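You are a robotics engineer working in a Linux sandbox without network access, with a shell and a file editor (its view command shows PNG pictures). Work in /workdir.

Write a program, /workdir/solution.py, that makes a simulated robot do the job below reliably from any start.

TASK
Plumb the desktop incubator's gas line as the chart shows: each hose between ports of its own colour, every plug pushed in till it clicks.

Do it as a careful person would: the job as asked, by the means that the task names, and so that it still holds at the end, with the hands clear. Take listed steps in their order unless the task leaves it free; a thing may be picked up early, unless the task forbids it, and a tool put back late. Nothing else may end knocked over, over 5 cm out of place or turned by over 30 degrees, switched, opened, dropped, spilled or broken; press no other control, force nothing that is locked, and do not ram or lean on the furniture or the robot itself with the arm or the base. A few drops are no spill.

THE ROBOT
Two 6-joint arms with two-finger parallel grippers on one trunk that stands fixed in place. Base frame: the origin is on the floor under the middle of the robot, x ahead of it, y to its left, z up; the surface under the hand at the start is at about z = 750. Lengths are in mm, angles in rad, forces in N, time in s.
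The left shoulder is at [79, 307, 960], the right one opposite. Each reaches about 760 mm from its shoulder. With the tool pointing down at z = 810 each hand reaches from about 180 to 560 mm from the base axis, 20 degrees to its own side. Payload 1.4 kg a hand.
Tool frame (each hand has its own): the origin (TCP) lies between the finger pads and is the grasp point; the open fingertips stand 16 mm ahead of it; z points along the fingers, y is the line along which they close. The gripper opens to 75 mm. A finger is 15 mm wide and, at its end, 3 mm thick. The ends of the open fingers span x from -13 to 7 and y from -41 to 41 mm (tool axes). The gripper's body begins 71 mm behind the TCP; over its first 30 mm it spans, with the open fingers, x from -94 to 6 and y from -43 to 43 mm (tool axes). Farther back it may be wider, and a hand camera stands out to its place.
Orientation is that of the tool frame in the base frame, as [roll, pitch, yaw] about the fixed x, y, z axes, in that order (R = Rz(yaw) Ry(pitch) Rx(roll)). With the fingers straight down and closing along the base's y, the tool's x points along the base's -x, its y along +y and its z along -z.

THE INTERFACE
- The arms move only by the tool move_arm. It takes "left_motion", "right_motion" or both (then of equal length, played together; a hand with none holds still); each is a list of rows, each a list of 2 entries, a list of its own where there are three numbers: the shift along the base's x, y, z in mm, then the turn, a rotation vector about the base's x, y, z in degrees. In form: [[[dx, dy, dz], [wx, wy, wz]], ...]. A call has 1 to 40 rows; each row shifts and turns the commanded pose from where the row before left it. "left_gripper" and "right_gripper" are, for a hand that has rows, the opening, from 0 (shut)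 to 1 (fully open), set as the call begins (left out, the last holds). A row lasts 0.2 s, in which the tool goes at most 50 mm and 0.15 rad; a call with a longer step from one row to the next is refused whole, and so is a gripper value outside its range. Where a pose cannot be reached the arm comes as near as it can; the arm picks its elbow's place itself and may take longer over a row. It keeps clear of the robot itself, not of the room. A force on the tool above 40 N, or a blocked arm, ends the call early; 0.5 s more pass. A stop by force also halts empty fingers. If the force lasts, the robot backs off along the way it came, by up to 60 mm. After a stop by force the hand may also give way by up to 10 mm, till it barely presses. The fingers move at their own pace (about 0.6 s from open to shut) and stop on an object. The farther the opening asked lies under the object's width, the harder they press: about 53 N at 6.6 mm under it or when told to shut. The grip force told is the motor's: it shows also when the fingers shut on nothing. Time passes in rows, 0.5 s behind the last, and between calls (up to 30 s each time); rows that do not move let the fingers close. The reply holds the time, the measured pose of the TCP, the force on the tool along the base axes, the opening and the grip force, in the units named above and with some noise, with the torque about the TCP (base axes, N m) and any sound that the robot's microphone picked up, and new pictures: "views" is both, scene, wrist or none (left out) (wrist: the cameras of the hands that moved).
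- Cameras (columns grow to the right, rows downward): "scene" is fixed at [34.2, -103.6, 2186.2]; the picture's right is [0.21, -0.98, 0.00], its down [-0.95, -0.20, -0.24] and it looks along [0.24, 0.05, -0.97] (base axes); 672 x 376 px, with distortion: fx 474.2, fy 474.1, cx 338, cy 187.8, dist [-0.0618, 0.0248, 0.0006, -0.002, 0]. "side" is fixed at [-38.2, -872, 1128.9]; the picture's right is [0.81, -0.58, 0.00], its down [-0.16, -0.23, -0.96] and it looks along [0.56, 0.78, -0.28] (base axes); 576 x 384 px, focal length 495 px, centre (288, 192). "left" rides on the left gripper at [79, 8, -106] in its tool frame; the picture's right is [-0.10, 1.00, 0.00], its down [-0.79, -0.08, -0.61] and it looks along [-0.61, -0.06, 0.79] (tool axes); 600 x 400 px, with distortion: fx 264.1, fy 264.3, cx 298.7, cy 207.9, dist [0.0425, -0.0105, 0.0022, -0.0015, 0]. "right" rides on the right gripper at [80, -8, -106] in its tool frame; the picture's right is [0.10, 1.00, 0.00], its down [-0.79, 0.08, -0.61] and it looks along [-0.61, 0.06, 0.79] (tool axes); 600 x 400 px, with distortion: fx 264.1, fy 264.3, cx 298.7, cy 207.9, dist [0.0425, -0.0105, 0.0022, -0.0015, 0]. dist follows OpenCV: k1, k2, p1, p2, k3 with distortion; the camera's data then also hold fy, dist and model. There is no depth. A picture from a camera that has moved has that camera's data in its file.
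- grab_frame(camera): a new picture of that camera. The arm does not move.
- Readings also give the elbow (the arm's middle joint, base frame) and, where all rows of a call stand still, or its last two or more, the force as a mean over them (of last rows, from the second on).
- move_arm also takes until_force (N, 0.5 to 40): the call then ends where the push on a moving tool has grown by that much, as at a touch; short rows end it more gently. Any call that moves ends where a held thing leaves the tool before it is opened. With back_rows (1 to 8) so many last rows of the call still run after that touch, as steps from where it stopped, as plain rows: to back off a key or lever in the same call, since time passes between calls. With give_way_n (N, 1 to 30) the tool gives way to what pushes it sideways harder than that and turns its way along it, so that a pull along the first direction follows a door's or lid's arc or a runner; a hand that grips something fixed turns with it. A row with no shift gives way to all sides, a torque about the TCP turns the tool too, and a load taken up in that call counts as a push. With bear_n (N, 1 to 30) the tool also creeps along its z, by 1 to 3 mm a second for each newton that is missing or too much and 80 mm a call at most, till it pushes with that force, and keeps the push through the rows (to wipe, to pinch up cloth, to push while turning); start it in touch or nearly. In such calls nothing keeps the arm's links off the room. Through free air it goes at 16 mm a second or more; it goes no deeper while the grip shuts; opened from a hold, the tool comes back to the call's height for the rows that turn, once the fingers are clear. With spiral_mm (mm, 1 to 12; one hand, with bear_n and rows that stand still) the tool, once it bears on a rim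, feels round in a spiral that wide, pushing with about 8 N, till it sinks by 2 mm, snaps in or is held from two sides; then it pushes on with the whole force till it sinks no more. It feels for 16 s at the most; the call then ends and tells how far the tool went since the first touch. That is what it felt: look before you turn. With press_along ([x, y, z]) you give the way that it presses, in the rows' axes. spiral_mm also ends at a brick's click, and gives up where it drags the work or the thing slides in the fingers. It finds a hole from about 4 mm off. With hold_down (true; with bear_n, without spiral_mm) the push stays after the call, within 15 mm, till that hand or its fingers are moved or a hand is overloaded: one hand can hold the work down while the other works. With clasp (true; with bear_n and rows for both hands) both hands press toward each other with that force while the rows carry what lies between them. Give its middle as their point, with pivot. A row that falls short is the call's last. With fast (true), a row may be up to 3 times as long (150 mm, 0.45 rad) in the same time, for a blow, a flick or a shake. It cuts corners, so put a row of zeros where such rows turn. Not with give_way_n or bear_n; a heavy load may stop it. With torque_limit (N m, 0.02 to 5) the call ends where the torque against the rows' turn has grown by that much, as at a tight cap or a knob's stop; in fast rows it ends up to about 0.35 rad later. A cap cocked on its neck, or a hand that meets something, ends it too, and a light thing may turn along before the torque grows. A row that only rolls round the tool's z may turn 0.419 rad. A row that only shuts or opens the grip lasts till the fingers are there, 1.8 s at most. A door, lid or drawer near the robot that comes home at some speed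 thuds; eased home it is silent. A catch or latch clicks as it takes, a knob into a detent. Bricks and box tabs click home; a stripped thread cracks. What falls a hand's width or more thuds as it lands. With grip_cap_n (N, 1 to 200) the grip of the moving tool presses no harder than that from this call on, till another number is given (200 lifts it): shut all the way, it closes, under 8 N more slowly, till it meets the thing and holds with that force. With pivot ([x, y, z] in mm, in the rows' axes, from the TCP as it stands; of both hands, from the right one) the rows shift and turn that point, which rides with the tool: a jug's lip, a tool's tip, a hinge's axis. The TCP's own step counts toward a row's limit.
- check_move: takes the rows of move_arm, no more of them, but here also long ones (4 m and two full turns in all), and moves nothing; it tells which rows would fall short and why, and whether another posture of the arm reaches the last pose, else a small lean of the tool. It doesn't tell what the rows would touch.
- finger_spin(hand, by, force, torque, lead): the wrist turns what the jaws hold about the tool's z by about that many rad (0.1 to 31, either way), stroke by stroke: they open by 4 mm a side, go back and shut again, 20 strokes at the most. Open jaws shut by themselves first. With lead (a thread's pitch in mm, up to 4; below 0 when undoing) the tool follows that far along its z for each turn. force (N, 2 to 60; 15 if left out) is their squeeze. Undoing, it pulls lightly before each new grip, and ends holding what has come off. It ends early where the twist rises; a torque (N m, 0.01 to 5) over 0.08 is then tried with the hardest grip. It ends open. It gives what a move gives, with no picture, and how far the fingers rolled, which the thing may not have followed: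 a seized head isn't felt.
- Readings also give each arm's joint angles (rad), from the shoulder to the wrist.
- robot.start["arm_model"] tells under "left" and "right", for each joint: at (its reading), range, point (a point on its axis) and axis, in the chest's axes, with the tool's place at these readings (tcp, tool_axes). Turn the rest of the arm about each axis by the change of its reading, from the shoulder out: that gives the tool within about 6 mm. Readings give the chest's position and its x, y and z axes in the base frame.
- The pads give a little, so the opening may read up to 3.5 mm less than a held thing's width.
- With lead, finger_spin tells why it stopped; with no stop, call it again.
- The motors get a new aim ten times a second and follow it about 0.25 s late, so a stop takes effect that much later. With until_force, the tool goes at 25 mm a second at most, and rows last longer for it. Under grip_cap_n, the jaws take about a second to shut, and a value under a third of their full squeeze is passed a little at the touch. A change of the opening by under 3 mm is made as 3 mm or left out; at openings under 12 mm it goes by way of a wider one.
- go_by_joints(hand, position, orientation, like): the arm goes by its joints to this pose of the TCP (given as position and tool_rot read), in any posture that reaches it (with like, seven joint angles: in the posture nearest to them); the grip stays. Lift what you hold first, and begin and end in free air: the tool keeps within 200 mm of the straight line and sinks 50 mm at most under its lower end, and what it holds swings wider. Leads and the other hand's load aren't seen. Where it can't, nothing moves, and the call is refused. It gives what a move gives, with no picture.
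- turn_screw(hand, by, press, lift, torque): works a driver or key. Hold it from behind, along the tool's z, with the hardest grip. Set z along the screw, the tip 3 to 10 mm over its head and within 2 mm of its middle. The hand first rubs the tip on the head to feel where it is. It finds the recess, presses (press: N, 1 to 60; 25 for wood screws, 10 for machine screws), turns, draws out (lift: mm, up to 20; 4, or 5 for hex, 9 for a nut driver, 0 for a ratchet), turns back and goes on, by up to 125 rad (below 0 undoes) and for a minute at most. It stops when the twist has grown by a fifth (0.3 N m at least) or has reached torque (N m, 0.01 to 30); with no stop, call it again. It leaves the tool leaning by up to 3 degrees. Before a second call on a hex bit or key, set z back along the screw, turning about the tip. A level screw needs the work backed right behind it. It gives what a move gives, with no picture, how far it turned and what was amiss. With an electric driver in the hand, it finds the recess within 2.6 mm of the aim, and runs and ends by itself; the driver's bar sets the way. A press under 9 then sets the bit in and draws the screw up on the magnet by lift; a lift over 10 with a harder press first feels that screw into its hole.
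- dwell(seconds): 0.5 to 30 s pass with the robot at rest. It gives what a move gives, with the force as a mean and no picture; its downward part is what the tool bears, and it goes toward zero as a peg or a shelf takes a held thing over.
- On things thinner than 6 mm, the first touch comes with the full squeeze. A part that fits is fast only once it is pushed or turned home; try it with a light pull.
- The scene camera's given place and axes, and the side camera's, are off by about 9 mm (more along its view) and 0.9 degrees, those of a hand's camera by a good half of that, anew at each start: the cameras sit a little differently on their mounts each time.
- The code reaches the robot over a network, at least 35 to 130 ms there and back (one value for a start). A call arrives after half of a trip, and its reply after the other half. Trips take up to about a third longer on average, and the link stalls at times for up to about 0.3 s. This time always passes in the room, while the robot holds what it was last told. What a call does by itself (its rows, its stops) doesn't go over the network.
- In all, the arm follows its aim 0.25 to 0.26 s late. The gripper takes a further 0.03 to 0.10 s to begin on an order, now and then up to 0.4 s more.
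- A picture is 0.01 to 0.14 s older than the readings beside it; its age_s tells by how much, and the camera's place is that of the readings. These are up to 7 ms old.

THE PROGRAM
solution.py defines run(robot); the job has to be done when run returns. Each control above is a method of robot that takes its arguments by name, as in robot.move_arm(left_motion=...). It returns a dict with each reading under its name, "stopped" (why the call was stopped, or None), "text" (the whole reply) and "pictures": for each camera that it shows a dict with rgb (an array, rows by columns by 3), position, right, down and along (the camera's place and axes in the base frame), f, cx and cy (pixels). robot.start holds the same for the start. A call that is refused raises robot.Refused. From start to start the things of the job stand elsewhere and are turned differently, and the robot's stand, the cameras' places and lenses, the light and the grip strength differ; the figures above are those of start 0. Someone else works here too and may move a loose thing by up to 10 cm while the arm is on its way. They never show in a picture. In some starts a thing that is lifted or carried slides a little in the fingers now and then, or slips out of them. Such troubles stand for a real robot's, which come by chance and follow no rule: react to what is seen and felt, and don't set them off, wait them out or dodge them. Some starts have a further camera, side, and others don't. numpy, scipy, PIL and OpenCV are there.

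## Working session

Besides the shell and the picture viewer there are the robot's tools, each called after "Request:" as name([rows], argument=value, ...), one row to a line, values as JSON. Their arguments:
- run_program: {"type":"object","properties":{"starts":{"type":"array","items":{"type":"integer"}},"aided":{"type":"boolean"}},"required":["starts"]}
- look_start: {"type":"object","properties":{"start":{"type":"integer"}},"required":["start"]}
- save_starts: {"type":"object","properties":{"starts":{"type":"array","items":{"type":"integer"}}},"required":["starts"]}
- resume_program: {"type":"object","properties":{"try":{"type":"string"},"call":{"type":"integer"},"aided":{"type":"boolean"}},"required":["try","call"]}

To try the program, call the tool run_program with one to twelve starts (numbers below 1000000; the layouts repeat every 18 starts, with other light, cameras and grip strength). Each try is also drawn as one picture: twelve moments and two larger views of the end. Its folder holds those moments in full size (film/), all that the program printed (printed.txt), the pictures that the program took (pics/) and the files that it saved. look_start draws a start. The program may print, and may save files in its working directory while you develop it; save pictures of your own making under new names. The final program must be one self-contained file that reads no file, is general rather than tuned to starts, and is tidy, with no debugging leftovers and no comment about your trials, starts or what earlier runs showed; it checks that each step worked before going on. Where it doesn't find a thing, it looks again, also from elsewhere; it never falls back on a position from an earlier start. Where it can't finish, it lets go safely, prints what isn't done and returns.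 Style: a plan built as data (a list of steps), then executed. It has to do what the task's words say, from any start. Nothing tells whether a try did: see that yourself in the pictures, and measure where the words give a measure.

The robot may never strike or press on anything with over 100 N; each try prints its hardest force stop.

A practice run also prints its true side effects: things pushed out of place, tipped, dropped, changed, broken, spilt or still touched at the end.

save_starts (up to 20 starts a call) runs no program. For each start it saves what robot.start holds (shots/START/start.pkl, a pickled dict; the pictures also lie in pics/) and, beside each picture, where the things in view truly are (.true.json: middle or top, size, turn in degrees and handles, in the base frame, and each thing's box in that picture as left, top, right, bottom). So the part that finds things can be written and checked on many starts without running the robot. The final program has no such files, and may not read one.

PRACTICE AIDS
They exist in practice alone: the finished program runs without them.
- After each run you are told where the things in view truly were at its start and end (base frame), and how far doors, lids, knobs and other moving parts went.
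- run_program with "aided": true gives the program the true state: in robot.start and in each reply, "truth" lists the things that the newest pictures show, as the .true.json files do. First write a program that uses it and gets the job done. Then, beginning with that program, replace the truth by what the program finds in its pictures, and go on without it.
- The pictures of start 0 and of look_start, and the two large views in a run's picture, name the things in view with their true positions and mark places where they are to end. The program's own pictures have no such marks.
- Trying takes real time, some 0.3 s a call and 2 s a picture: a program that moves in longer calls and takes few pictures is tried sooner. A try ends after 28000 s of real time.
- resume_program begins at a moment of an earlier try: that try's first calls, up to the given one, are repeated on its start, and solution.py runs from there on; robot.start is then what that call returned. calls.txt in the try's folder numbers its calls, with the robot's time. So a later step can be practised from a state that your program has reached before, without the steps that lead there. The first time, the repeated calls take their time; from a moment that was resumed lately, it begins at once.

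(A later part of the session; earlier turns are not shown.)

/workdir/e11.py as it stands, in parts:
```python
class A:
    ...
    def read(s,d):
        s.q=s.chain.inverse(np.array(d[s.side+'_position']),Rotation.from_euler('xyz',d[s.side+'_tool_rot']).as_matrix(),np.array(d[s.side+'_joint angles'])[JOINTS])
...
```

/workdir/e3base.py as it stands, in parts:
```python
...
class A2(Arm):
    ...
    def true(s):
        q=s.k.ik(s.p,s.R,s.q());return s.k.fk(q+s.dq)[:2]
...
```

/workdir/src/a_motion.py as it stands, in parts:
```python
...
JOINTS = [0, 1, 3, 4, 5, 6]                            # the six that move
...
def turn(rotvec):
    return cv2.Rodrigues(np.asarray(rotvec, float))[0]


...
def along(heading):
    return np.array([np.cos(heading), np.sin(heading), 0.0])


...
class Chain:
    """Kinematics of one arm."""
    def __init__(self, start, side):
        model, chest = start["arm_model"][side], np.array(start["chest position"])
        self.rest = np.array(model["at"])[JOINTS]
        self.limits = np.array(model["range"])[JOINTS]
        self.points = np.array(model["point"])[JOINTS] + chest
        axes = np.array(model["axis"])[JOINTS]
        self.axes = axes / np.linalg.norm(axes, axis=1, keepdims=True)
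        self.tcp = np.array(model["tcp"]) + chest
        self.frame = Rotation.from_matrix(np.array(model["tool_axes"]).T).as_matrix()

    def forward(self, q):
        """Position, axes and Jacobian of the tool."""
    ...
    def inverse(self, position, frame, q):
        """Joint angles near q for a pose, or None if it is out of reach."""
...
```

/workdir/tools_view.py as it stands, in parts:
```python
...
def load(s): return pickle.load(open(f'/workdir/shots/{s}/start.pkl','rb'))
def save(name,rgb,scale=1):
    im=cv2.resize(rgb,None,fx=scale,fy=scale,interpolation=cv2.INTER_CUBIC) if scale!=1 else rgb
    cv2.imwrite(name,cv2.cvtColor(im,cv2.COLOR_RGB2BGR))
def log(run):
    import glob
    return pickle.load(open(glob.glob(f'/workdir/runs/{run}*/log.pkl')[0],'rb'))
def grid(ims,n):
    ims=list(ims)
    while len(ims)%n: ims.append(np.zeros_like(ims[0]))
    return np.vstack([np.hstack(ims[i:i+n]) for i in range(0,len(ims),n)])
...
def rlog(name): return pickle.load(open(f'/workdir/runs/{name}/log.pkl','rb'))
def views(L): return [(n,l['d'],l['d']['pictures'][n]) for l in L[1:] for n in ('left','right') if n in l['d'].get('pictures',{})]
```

```bash
cd /workdir && cat > src/b_view.py <<'E'


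# ---------------------------------------------------------------- the equipment

TABLE, PORT_HEIGHT, DISC_RADIUS = 750.0, 790.0, 12.5
DEVICES = [  # left to right: name, width, port pitch, ports
    ("gas", 70, 0, {"OUT": "black"}),
    ("filter", 110, 56, {"IN": "black", "OUT": "black"}),
    ("splitter", 190, 47, {"IN": "black", "TEST": "yellow", "A": "blue", "B": "green"}),
    ("gas check", 70, 0, {"IN": "yellow"}),
    ("humidifier A", 96, 48, {"IN": "blue", "OUT": "blue"}),
    ("humidifier B", 96, 48, {"IN": "green", "OUT": "green"}),
    ("incubator", 200, 80, {"A": "blue", "B": "green"}),
]
PORTS = [f"{name} {label}" for name, _, _, ports in DEVICES for label in ports]
PORT_COLOURS = [colour for *_, ports in DEVICES for colour in ports.values()]
FINGER = np.array([[8, 0, 17], [8, 4, 17], [-4, 0, 15], [8, 25, -55], [8, 25, -71], [-65, 0, -71.0]])


# ---------------------------------------------------------------- pictures

class View:
    """A hand camera's picture, with the camera's place and axes."""

    def __init__(self, reply, side, q):
        picture = reply["pictures"][side]
        self.side, self.q, self.gap = side, q, reply[f"{side}_finger_gap"]
        self.rgb = picture["rgb"].astype(np.float32)
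        self.focal = np.array([picture["f"], picture.get("fy", picture["f"])])
        self.centre = np.array([picture["cx"], picture["cy"]])
        self.distortion = picture.get("dist", np.zeros(5))
        hand = Rotation.from_euler("xyz", reply[f"{side}_tool_rot"]).as_matrix()
        axes = np.array([picture["right"], picture["down"], picture["along"]]).T
        self.mount = (hand.T @ (picture["position"] - np.array(reply[f"{side}_position"])),
                      Rotation.from_matrix(hand.T @ axes).as_matrix())
        self.seen, self.pixels = [], np.zeros((0, 2))   # ports found, and where
        self.place = self.axes = self.free = None

    def project(self, points, place=None, axes=None):
        place, axes = (self.place, self.axes) if place is None else (place, axes)
        local = (points - place) @ axes
        flat = np.clip(local[..., :2] / np.maximum(local[..., 2:], 1.0), -1.5, 1.5)
        x, y = flat[..., 0], flat[..., 1]
        k1, k2, p1, p2, k3 = self.distortion
        r = x * x + y * y
        gain = 1 + r * (k1 + r * (k2 + r * k3))
        bent = np.stack([x * gain + 2 * p1 * x * y + p2 * (r + 2 * x * x),
                         y * gain + 2 * p2 * x * y + p1 * (r + 2 * y * y)], -1)
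        return bent * self.focal + self.centre

    def sample(self, image, points):
        """An image's values where a 2-d array of points shows; 0 outside."""
        return cv2.remap(image, self.project(points).astype(np.float32), None, cv2.INTER_LINEAR)

    def mask_fingers(self, mount):
        """Sets free: 1 where the gripper does not hide the scene."""
        free = np.ones(self.rgb.shape[:2], np.uint8)
        for sign in (1, -1):
            outline = self.project((FINGER + Y * self.gap / 2) * [1, sign, 1], *mount)
            cv2.fillConvexPoly(free, cv2.convexHull(outline.round().astype(np.int32)), 0)
        free[int(self.project(np.array([8, 0, -55.0]), *mount)[1]):] = 0
        self.free = cv2.erode(free, np.ones((7, 7)), borderValue=0).astype(np.float32)

    def balance(self):
        """Scales the colours so that the bare table is white at level 1."""
        x, y = np.mgrid[260:490:6, -480:400:6]
        points = np.stack([x, y, np.full(x.shape, TABLE)], -1).astype(float)
        table = self.sample(self.rgb, points)[self.sample(self.free, points) > 0.99]
        if len(table) < 50:
            table = self.rgb[self.free > 0]
        level = table.min(1)
        low, high = np.percentile(level, [50, 90])
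        self.rgb = self.rgb / np.maximum(table[(level >= low) & (level <= high)].mean(0), 1e-3)


def fingertips(views, mount):
    """Pixels of the two fingertips; in the brightest of several pictures only they stay dark."""
    grey = np.max([view.rgb.max(2) / np.percentile(view.rgb, 80) for view in views], 0)
    found = {}
    for sign in (1, -1):
        tip = np.array([7, sign * (views[0].gap / 2 + 2), 16])
        left, top = views[0].project(tip, *mount).astype(int) - 30
        patch = cv2.resize(grey[top:top + 75, left:left + 61], None, fx=4, fy=4, interpolation=cv2.INTER_CUBIC)
        level = (np.percentile(patch[-40:], 20) + np.median(patch[:100])) / 2
        labels, count = ndimage.label(ndimage.binary_opening(patch < level, np.ones((7, 7))))
        if count and labels[-1].any():
            rows, columns = np.nonzero(labels == np.bincount(labels[-1][labels[-1] > 0]).argmax())
            end = rows < rows.min() + 12
            if rows.min() > 0 and 40 < end.sum() < 400:
                found[tuple(tip)] = (np.array([columns[end].mean() + 0.5, rows.min()]) / 4 - 0.5) + [left, top]
    return found


def colour_scores(rgb):
    """How far balanced colours lean toward each hose's; about 1 on a hose, 0 on the table."""
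    r, g, b = np.moveaxis(rgb, -1, 0)
    top = rgb.max(-1) + 0.08
    return {"yellow": (np.minimum(r, 1.2 * g) - b) / top / 0.6,
            "blue": np.minimum(b - r, 2.5 * (b - g)) / top / 0.5,
            "green": np.minimum(g - r, 2.0 * (g - b)) / top / 0.45,
            "black": (0.62 - rgb.max(-1)) / 0.35}


def disc_candidates(view, face):
    """Pixels and colours of what looks like a port's disc on the devices' fronts."""
    z, y = np.mgrid[PORT_HEIGHT - 90:PORT_HEIGHT + 90, -750:750]
    points = face(y, z)
    image, free = view.sample(view.rgb, points), view.sample(view.free, points)
    radius = np.hypot(*np.mgrid[-19:20, -19:20])

    def ring(values, inner, outer):
        kernel = ((radius >= inner) & (radius <= outer)).astype(np.float32)
        return cv2.filter2D(values, -1, kernel / kernel.sum())

    disc, rim = ring(image, 5.5, 9.5), ring(image, 15, 17.5)
    spread = (ring(image ** 2, 5.5, 9.5) - disc ** 2 + ring(image ** 2, 15, 17.5) - rim ** 2).sum(2)
    score = np.linalg.norm(disc - rim, axis=2) / np.sqrt(np.maximum(spread, 0) + 0.003)
    score[(ring(free, 0, 16) < 0.97) | (disc.sum(2) > rim.sum(2))] = 0
    peaks = np.argwhere((score == ndimage.maximum_filter(score, 25)) & (score > 1.2))
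    found = []
    for row, column in sorted(peaks, key=lambda peak: -score[tuple(peak)])[:25]:
        scores = colour_scores(disc[row, column])
        colour = max(("yellow", "blue", "green"), key=scores.get)
        found.append((view.project(points[row, column]), colour if scores[colour] > 0.4 else "black"))
    return found


def fit_disc(view, centre, across, plugged):
    """Pixel of the middle of a port's disc, from its outline near where it is expected."""
    angles = np.linspace(0, 2 * np.pi, 48, endpoint=False)
    spokes = np.outer(np.cos(angles), across) + np.outer(np.sin(angles), Z)
    radii = np.arange(6.0, 19.1, 0.25)
    sight = (view.place - centre) / np.linalg.norm(view.place - centre)
    facing = abs(sight @ np.cross(across, Z))
    if np.linalg.norm(view.place - centre) > 750 * facing:
        return None
    clear = np.ones(len(angles), bool)
    if plugged:
        away = np.array([sight @ across, sight @ Z])
        clear = np.c_[np.cos(angles), np.sin(angles)] @ away > -0.15 * np.linalg.norm(away)
    for reach in (4.0, 2.0, 1.5):
        points = centre + spokes[:, None] * radii[:, None]
        usable = clear & (view.sample(view.free, points)[:, 16:38].min(1) > 0.99)
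        if usable.sum() < 20:
            return None
        lines = view.sample(view.rgb, points)[usable]
        contrast = np.median(lines[:, 36:44].mean(1) - lines[:, 10:18].mean(1), 0)
        if np.linalg.norm(contrast) < 0.08:
            return None
        slope = ndimage.gaussian_filter1d(lines @ contrast / (contrast @ contrast), 3, axis=1, order=1)
        index = np.where(np.abs(radii - DISC_RADIUS) <= reach, slope, -1).argmax(1)
        before, peak, after = (slope[np.arange(len(index)), index + k] for k in (-1, 0, 1))
        edge = radii[index] + 0.125 * np.clip((after - before) / np.maximum(2 * peak - before - after, 1e-6), -2, 2)
        design = np.c_[np.cos(angles), np.sin(angles), np.ones(len(angles))][usable]
        weight = strong = (peak > 0.03) * 1.0
        for _ in range(5):
            fit = np.linalg.solve((design.T * weight) @ design + np.diag([0.01, 0.01, 4]),
                                  (design.T * weight) @ (edge - DISC_RADIUS))
            miss = edge - DISC_RADIUS - design @ fit
            weight = strong / (1 + (miss / 0.5) ** 2)
        centre = centre + fit[0] * across + fit[1] * Z
    good = (strong * (np.abs(miss) < 0.7)).sum()
    return view.project(centre) if good >= max(18, 0.7 * usable.sum()) and abs(fit[2]) < 1.2 else None


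# ---------------------------------------------------------------- calibration

class Calibration:
    """Least-squares estimate of the ports' places together with each arm's reading errors.

    Unknowns: the fronts' x and slant and the ports' y; then for each arm six joint
    offsets, three joint sags, and the shift and turn of its camera's mount.
    """

    ROW, ARM = 2 + len(PORTS), 15
    PLAY = np.array([1.5, 2, 2, 3, 3, 3]) * 1e-3    # the joints' scatter from picture to picture

    def __init__(self, chains):
        self.chains, self.views, self.tips, self.plugged = chains, [], [], set()
        places, device, edge = [], [], 430.0
        for index, (_, width, pitch, ports) in enumerate(DEVICES):
            places += [edge - width / 2 + pitch * ((len(ports) - 1) / 2 - k) for k in range(len(ports))]
            device += [index] * len(ports)
            edge -= width + 13
        self.prior = np.r_[525, 0, places, np.zeros(2 * self.ARM)]
        arm = [0.015] * 3 + [0.045] * 3 + [0.02] * 3 + [4] * 3 + [0.01] * 3
        self.spread = np.diag(np.r_[35, 0.05, [0.4] * len(PORTS), arm, arm] ** 2)
        self.spread[2:self.ROW, 2:self.ROW] += 70 ** 2 + 6 ** 2 * np.minimum.outer(device, device)
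        self.state, self.weight = self.prior.copy(), np.linalg.inv(self.spread)

    def block(self, side):
        return self.ROW + self.ARM * (side == "right")

    def face(self, y, z):
        return np.stack([self.state[0] - self.state[1] * y, y, z + 0 * y], -1)

    def port(self, index):
        return self.face(self.state[2 + np.asarray(index)], PORT_HEIGHT)

    @property
    def heading(self):
        return self.state[1]

    def sag(self, side, q):
        return np.eye(6)[:, 1:4] * (self.chains[side].forward(q)[2][2, 1:4] / 1000)

    def offsets(self, side, q):
        """True joint angles less their readings."""
        at = self.block(side)
        return self.state[at:at + 6] + self.sag(side, q) @ self.state[at + 6:at + 9]

    def mount(self, view):
        at = self.block(view.side) + 9
        return view.mount[0] + self.state[at:at + 3], turn(self.state[at + 3:at + 6]) @ view.mount[1]

    def camera(self, view, play=0):
        """The camera's place and axes, and their slope to the arm's unknowns."""
        position, frame, jacobian = self.chains[view.side].forward(view.q + self.offsets(view.side, view.q) + play)
        place, axes = self.mount(view)
        jacobian[:3] += np.cross(jacobian[3:].T, frame @ place).T
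        slope = np.c_[jacobian, jacobian @ self.sag(view.side, view.q), np.kron(np.eye(2), frame)]
        return position + frame @ place, frame @ axes, slope

    @staticmethod
    def image_slope(view, points, place, axes):
        """Pixels of points, and their slope to a shift and a turn of the camera."""
        pixels = view.project(points, place, axes).ravel()
        moved = [view.project(points, place + 1e-3 * unit, axes).ravel() for unit in (X, Y, Z)]
        moved += [view.project(points, place, turn(1e-5 * unit) @ axes).ravel() for unit in (X, Y, Z)]
        return pixels, (np.array(moved) - pixels).T / np.repeat([1e-3, 1e-5], 3)

    def predict(self, view, ports):
        """Pixels of ports, their slope to the unknowns and to the play, and their own scatter."""
        place, axes, arm = self.camera(view)
        points = self.port(ports)
        pixels, slope = self.image_slope(view, points, place, axes)
        design, at = np.zeros((len(pixels), len(self.state))), self.block(view.side)
        design[:, at:at + self.ARM] = slope @ arm
        design[:, 0] = -slope[:, 0]
        design[:, 1] = slope[:, 0] * np.repeat(points[:, 1], 2)
        design[np.arange(len(pixels)), 2 + np.repeat(ports, 2)] = self.heading * slope[:, 0] - slope[:, 1]
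        play = design[:, at:at + 6] * self.PLAY
        return pixels, design, play, play @ play.T + 0.4 ** 2 * np.eye(len(pixels))

    def solve(self, rounds=2):
        for _ in range(rounds):
            normal, pull = self.weight.copy(), self.weight @ (self.prior - self.state)
            for view in self.views:
                if view.seen:
                    pixels, design, _, scatter = self.predict(view, view.seen)
                    gain, miss = np.linalg.solve(scatter, design).T, view.pixels.ravel() - pixels
                    gain /= max(1.0, miss @ np.linalg.solve(scatter, miss) / len(miss) / 4) ** 0.5
                    normal, pull = normal + gain @ design, pull + gain @ miss
            for view, tip, pixel in self.tips:
                pixels, slope = self.image_slope(view, tip, *self.mount(view))
                at = slice(self.block(view.side) + 9, self.block(view.side) + 15)
                gain = slope.T / np.array([0.5, 1.0]) ** 2
                normal[at, at] += gain @ slope
                pull[at] += gain @ (pixel - pixels)
            self.spread = np.linalg.inv(normal)
            self.state = self.state + self.spread @ pull

    def add_fingertips(self, views):
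        found = fingertips(views, self.mount(views[0]))
        self.tips += [(views[0], np.array(tip), pixel) for tip, pixel in found.items()]
        self.solve()
        return len(found) == 2

    def pose(self, view):
        """Sets the view's place, with the joints' play in that picture, and returns the play."""
        play = np.zeros(6)
        if view.seen:
            pixels, _, slope, scatter = self.predict(view, view.seen)
            play = self.PLAY * (slope.T @ np.linalg.solve(scatter, view.pixels.ravel() - pixels))
        view.place, view.axes, _ = self.camera(view, play)
        return play

    def expect(self, view):
        pixels, design, _, scatter = self.predict(view, np.arange(len(PORTS)))
        return pixels, design @ self.spread @ design.T + scatter

    def recognise(self, view):
        """The largest set of discs in the picture that agrees with the row: {port: pixel}."""
        candidates = disc_candidates(view, self.face)
        pairs = [(port, k) for port in range(len(PORTS)) for k, (_, colour) in enumerate(candidates)
                 if colour == PORT_COLOURS[port]]
        start, best = self.expect(view), (0, {})
        for first in pairs:
            (mean, spread), chosen, merit, options = start, {}, 0, [first]
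            while options:
                rated = []
                for port, k in options:
                    at = slice(2 * port, 2 * port + 2)
                    miss, scatter = candidates[k][0] - mean[at], spread[at, at] + 2.0 ** 2 * np.eye(2)
                    distance = miss @ np.linalg.solve(scatter, miss)
                    if distance < 14:
                        rated.append((distance + np.log(np.linalg.det(scatter)), port, k, at, miss, scatter))
                if not rated:
                    break
                cost, port, k, at, miss, scatter = min(rated, key=lambda entry: entry[0])
                gain = spread[:, at] @ np.linalg.inv(scatter)
                mean, spread = mean + gain @ miss, spread - gain @ spread[at]
                chosen[port], merit = k, merit + 25 - cost
                options = [(p, j) for p, j in pairs if p not in chosen and j not in chosen.values()]
            best = max(best, (merit, chosen), key=lambda entry: entry[0])
        return {port: candidates[k][0] for port, k in best[1].items()}

    def register(self, view):
        """Places a picture by the ports that it shows and learns from it; tells how many those are."""
        self.pose(view)
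        view.mask_fingers(self.mount(view))
        view.balance()
        self.views.append(view)
        pixels, spread = self.expect(view)
        inside = np.all((pixels.reshape(-1, 2) > 0) & (pixels.reshape(-1, 2) < view.free.shape[::-1]), 1)
        if inside.any() and np.median(np.diag(spread).reshape(-1, 2).sum(1)[inside]) > 4.0 ** 2:
            found = self.recognise(view)
            if len(found) < 4:
                return 0
            view.seen, view.pixels = list(found), np.array(list(found.values()))
            self.solve(5)
        for _ in range(2):
            self.pose(view)
            found = {port: fit_disc(view, self.port(port), along(self.heading + np.pi / 2), port in self.plugged)
                     for port in range(len(PORTS))}
            view.seen = [port for port in found if found[port] is not None]
            while view.seen:
                view.pixels = np.array([found[port] for port in view.seen])
                pixels, design, _, scatter = self.predict(view, view.seen)
                weight = np.linalg.inv(scatter + design @ self.spread @ design.T)
                odd = np.abs(weight @ (view.pixels.ravel() - pixels)) / np.sqrt(np.diag(weight))
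                if odd.max() < 4.5:
                    break
                del view.seen[odd.argmax() // 2]
        self.solve()
        self.pose(view)
        return len(view.seen)
E
cat > t1.py <<'E'
import sys,time,pickle
from tools_view import *
exec(open('src/a_motion.py').read());exec(open('src/b_view.py').read())
np.set_printoptions(precision=1,suppress=True,linewidth=190)
def mk(chains,n,d):
    q=chains[n].inverse(np.array(d[n+'_position']),Rotation.from_euler('xyz',d[n+'_tool_rot']).as_matrix(),np.array(d[n+'_joint angles'])[JOINTS]);return View(d,n,q)
def calib(name):
    L=rlog(name);chains={n:Chain(L[0]['d'],n) for n in('left','right')};C=Calibration(chains)
    V=[mk(chains,n,d) for n,d,p in views(L)];N=[]
    for o in (0,8):
        ok=C.add_fingertips(V[o:o+6]);N.append(ok)
        for i in (4,3,5,2,1,0,6,7): N.append(C.register(V[o+i]))
    return C,V,N
if __name__=='__main__':
  for s in sys.argv[1:]:
    t=time.time();C,V,N=calib('012_start'+s);print(s,N,round(time.time()-t,1))
    print('  row',C.state[0].round(1),np.degrees(C.state[1]).round(2),C.state[2].round(1),-np.diff(C.state[2:16]))
    for a in (16,31): print('  arm',np.degrees(C.state[a:a+6]),1000*C.state[a+6:a+9],C.state[a+9:a+12],np.degrees(C.state[a+12:a+15]))
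    P=[];Rr=[]
    for v in V:
        P.append(C.pose(v))
        if v.seen: Rr+=list((v.project(C.port(v.seen))-v.pixels).ravel())
    print('  play',1000*np.std(P,0),'res',np.std(Rr).round(2),np.abs(Rr).max().round(2))
E
python t1.py 0 3 5 7 10 11 14 15 16
```

```text
0 [True, 9, 7, 4, 4, 4, 1, 6, 7, True, 9, 7, 5, 5, 5, 2, 7, 7] 2.2
  row 510.6 0.2 356.1 [77.5 56.3 62.1 47.3 46.4 47.5 70.6 73.3 48.2 58.1 48.2 95.1 80.2]
  arm [ 0.9 -0.1 -0.6 -1.3  2.8  2.8] [ -2.4  -4.2 -10.7] [ 0.6  0.3 -0.9] [-0.5 -0.6 -0.1]
  arm [ 0.8  0.  -0.5 -2.1  2.1 -2.6] [  6.4  -0.7 -18.2] [ 1.3 -3.4  0.1] [ 0.2 -0.4  0. ]
  play [0.9 0.7 0.5 1.3 1.5 1.5] res 0.1 0.33
3 [True, 11, 9, 7, 5, 5, 3, 9, 8, True, 9, 7, 4, 4, 3, 1, 6, 7] 2.1
  row 559.7 -1.19 446.3 [77.5 56.1 62.2 47.2 46.2 47.3 70.1 73.  48.2 58.  48.1 95.1 80. ]
  arm [ 0.2  0.1 -0.8 -2.5 -2.4 -2.6] [ -3.5   5.2 -13.7] [ 0.2 -0.5  4.3] [-0.3 -0.6 -0.3]
  arm [-1.4  0.2 -0.3 -0.1 -0.3 -0. ] [-0.4  5.5 -5.2] [4.5 1.1 1.5] [ 0.8 -0.3  0.2]
  play [1.  0.9 1.1 2.4 2.9 3. ] res 0.15 0.56
5 [True, 10, 8, 6, 4, 4, 2, 8, 8, True, 10, 7, 5, 4, 4, 2, 6, 7] 2.0
  row 546.8 -1.5 393.3 [77.5 56.3 62.1 47.2 46.4 47.2 70.3 73.3 48.1 58.1 48.2 95.1 80. ]
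  arm [ 2.1  0.4 -0.7  0.2  2.4  2.8] [ 1.   4.7 -8.6] [ 6.   7.9 -2. ] [-0.3 -0.5 -0.6]
  arm [-0.8  0.6 -0.2  2.9  1.9 -3.4] [-6.8  2.  -7.2] [-3.1  2.2  2.6] [ 0.8 -0.9  0.2]
  play [1.  1.3 1.1 2.4 3.  3.1] res 0.16 0.6
7 [True, 11, 9, 7, 4, 4, 4, 9, 6, True, 8, 6, 3, 4, 3, 1, 5, 6] 2.0
  row 546.2 0.01 505.3 [77.2 56.1 62.  47.3 46.2 47.2 70.  73.  48.  57.9 48.  94.8 79.9]
  arm [-0.6  0.3 -0.5  1.6 -1.   0.8] [-12.2   1.2  -4.9] [5.7 2.2 1.2] [ 0.2 -0.  -0.5]
  arm [ 0.7 -0.   0.1  0.5  2.   2.2] [ 6.2 -6.3 -8.8] [-1.7 -0.9 -0.5] [-0.1 -0.6 -0.2]
  play [0.8 0.8 0.6 1.  2.  1.2] res 0.09 0.28
10 [True, 10, 9, 6, 5, 5, 3, 8, 7, True, 10, 8, 5, 4, 3, 2, 7, 9] 2.1
  row 547.2 0.11 407.8 [77.2 56.2 62.  47.2 46.4 47.3 70.4 73.3 48.2 58.  48.1 95.  79.9]
  arm [ 0.3  0.2 -0.6  1.5  0.7 -3.8] [ -5.2   0.1 -11.5] [-1.2  0.3  3.6] [ 0.3 -0.5 -0. ]
  arm [ 0.5  0.  -0.6  1.1  1.  -0.5] [ -3.6  -3.  -14.3] [ 2.9  4.9 -2.8] [ 0.1 -0.4  0.1]
  play [0.9 0.9 0.7 1.6 2.3 1.8] res 0.11 0.34
11 [True, 9, 7, 4, 4, 3, 1, 6, 7, True, 9, 7, 5, 4, 5, 2, 7, 7] 2.1
  row 504.4 0.21 356.4 [77.2 56.1 61.9 47.2 46.2 47.3 70.4 73.1 48.1 57.9 48.1 94.9 80. ]
  arm [-0.3 -0.  -0.5 -0.1 -0.   1.1] [-6.1 -2.4 -8.7] [-0.   1.3 -0.6] [-0.1 -0.7  0. ]
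  arm [ 0.1 -0.1 -0.2 -1.  -0.2 -2.7] [  5.   -3.5 -22.9] [ 0.8  2.2 -3. ] [ 0.4 -0.6  0.1]
  play [0.7 0.9 0.5 1.2 1.5 2. ] res 0.11 0.34
14 [True, 11, 9, 7, 4, 4, 3, 9, 7, True, 9, 7, 4, 4, 2, 1, 6, 5] 2.0
  row 537.2 -1.66 441.3 [77.4 56.1 61.9 47.1 46.2 47.1 70.  72.8 48.1 57.9 48.1 94.8 79.8]
  arm [ 0.8  0.1 -0.6  1.6 -1.3  1.8] [ -4.1  -2.  -14.6] [13.5 -2.1  5.3] [ 0.  -0.4 -0.3]
  arm [-1.2  0.2  0.1  4.8  1.   0.3] [-11.7  -6.5  -9.5] [ 4.8 -1.1 -2.9] [ 0.  -0.6  0.2]
  play [1.1 1.2 0.6 1.1 2.5 1.8] res 0.11 0.44
15 [True, 10, 8, 5, 4, 4, 1, 7, 7, True, 9, 7, 6, 3, 0, 2, 7, 6] 2.2
  row 542.8 -0.51 350.9 [77.2 56.1 61.9 47.2 46.2 47.2 70.1 73.2 48.2 58.  48.1 95.  79.9]
  arm [ 0.4  0.1 -0.5  1.7  0.3  0.8] [ -5.  -1. -14.] [ 0.2 -0.3  5.7] [ 0.1 -0.5 -0.1]
  arm [-1.1  0.1  0.2  2.3 -1.7 -3.7] [-2.  -7.2 -7.4] [-0.3 -2.3 -6.6] [-0.1 -0.1 -0.3]
  play [0.9 1.2 0.5 1.  2.3 1.8] res 0.12 0.36
16 [True, 10, 8, 6, 3, 5, 2, 8, 7, True, 8, 6, 3, 4, 2, 1, 5, 7] 1.9
  row 506.9 -2.38 437.4 [77.4 56.2 62.  47.2 46.2 47.2 70.2 73.2 48.3 58.  48.1 95.1 80. ]
  arm [ 2.9 -0.2 -0.7 -3.6  2.3  1.6] [  0.4  -2.7 -13.7] [-1.6  1.   4.7] [ 0.1 -0.6 -0.1]
  arm [-1.8  0.3 -0.5  2.1  2.2  1.6] [-7.  -1.8 -9.3] [ 5.4  0.3 -7.3] [ 0.6 -0.5 -0.1]
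  play [0.9 0.7 0.5 1.  1.9 1.7] res 0.09 0.3
```

```bash
cd /workdir && cat > t2.py <<'E'
from t1 import *
import json,glob
def truth(s):
    T={}
    for f in glob.glob(f'shots/{int(s)%18}/pics/*.true.json'):
        j=json.load(open(f));j=j if isinstance(j,list) else j.get('things',j)
        for t in j:
            if 'plug' in t['name']: T[tuple(t['centre'])]=(t['name'].split()[0],np.array(t['centre']),np.radians((t['yaw']+180)%180-90))
    return list(T.values())
def u8(im): return np.clip(im*215,0,255).astype(np.uint8)
if __name__=='__main__':
  ims=[]
  for s in ('0','11'):
    C,V,N=calib('012_start'+s)
    for col,c,h in truth(s)[1::2]:
        best=sorted([v for v in V if v.sample(v.free,c[None,None]+[[[0,0,0],[20,0,0],[-20,0,0]]]).min()>.99],key=lambda v:np.linalg.norm(v.place-c))
        for v in (best[0],max(best,key=lambda v:(v.place[2]-758)/np.linalg.norm(v.place-c))):
            a,b=np.mgrid[40:-45:-.25,20:-20:-.25];P=c+a[...,None]*along(h)+b[...,None]*along(h+np.pi/2)
            im=u8(v.sample(v.rgb,P))
            for k in range(0,340,40): im[k,:12]=(255,0,0)
            im[160,76:85]=im[156:165,80]=(255,0,0);ims.append(im)
  save('tmp/a.png',grid(ims,10))
E
python t2.py
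```

```text
(no output)
```

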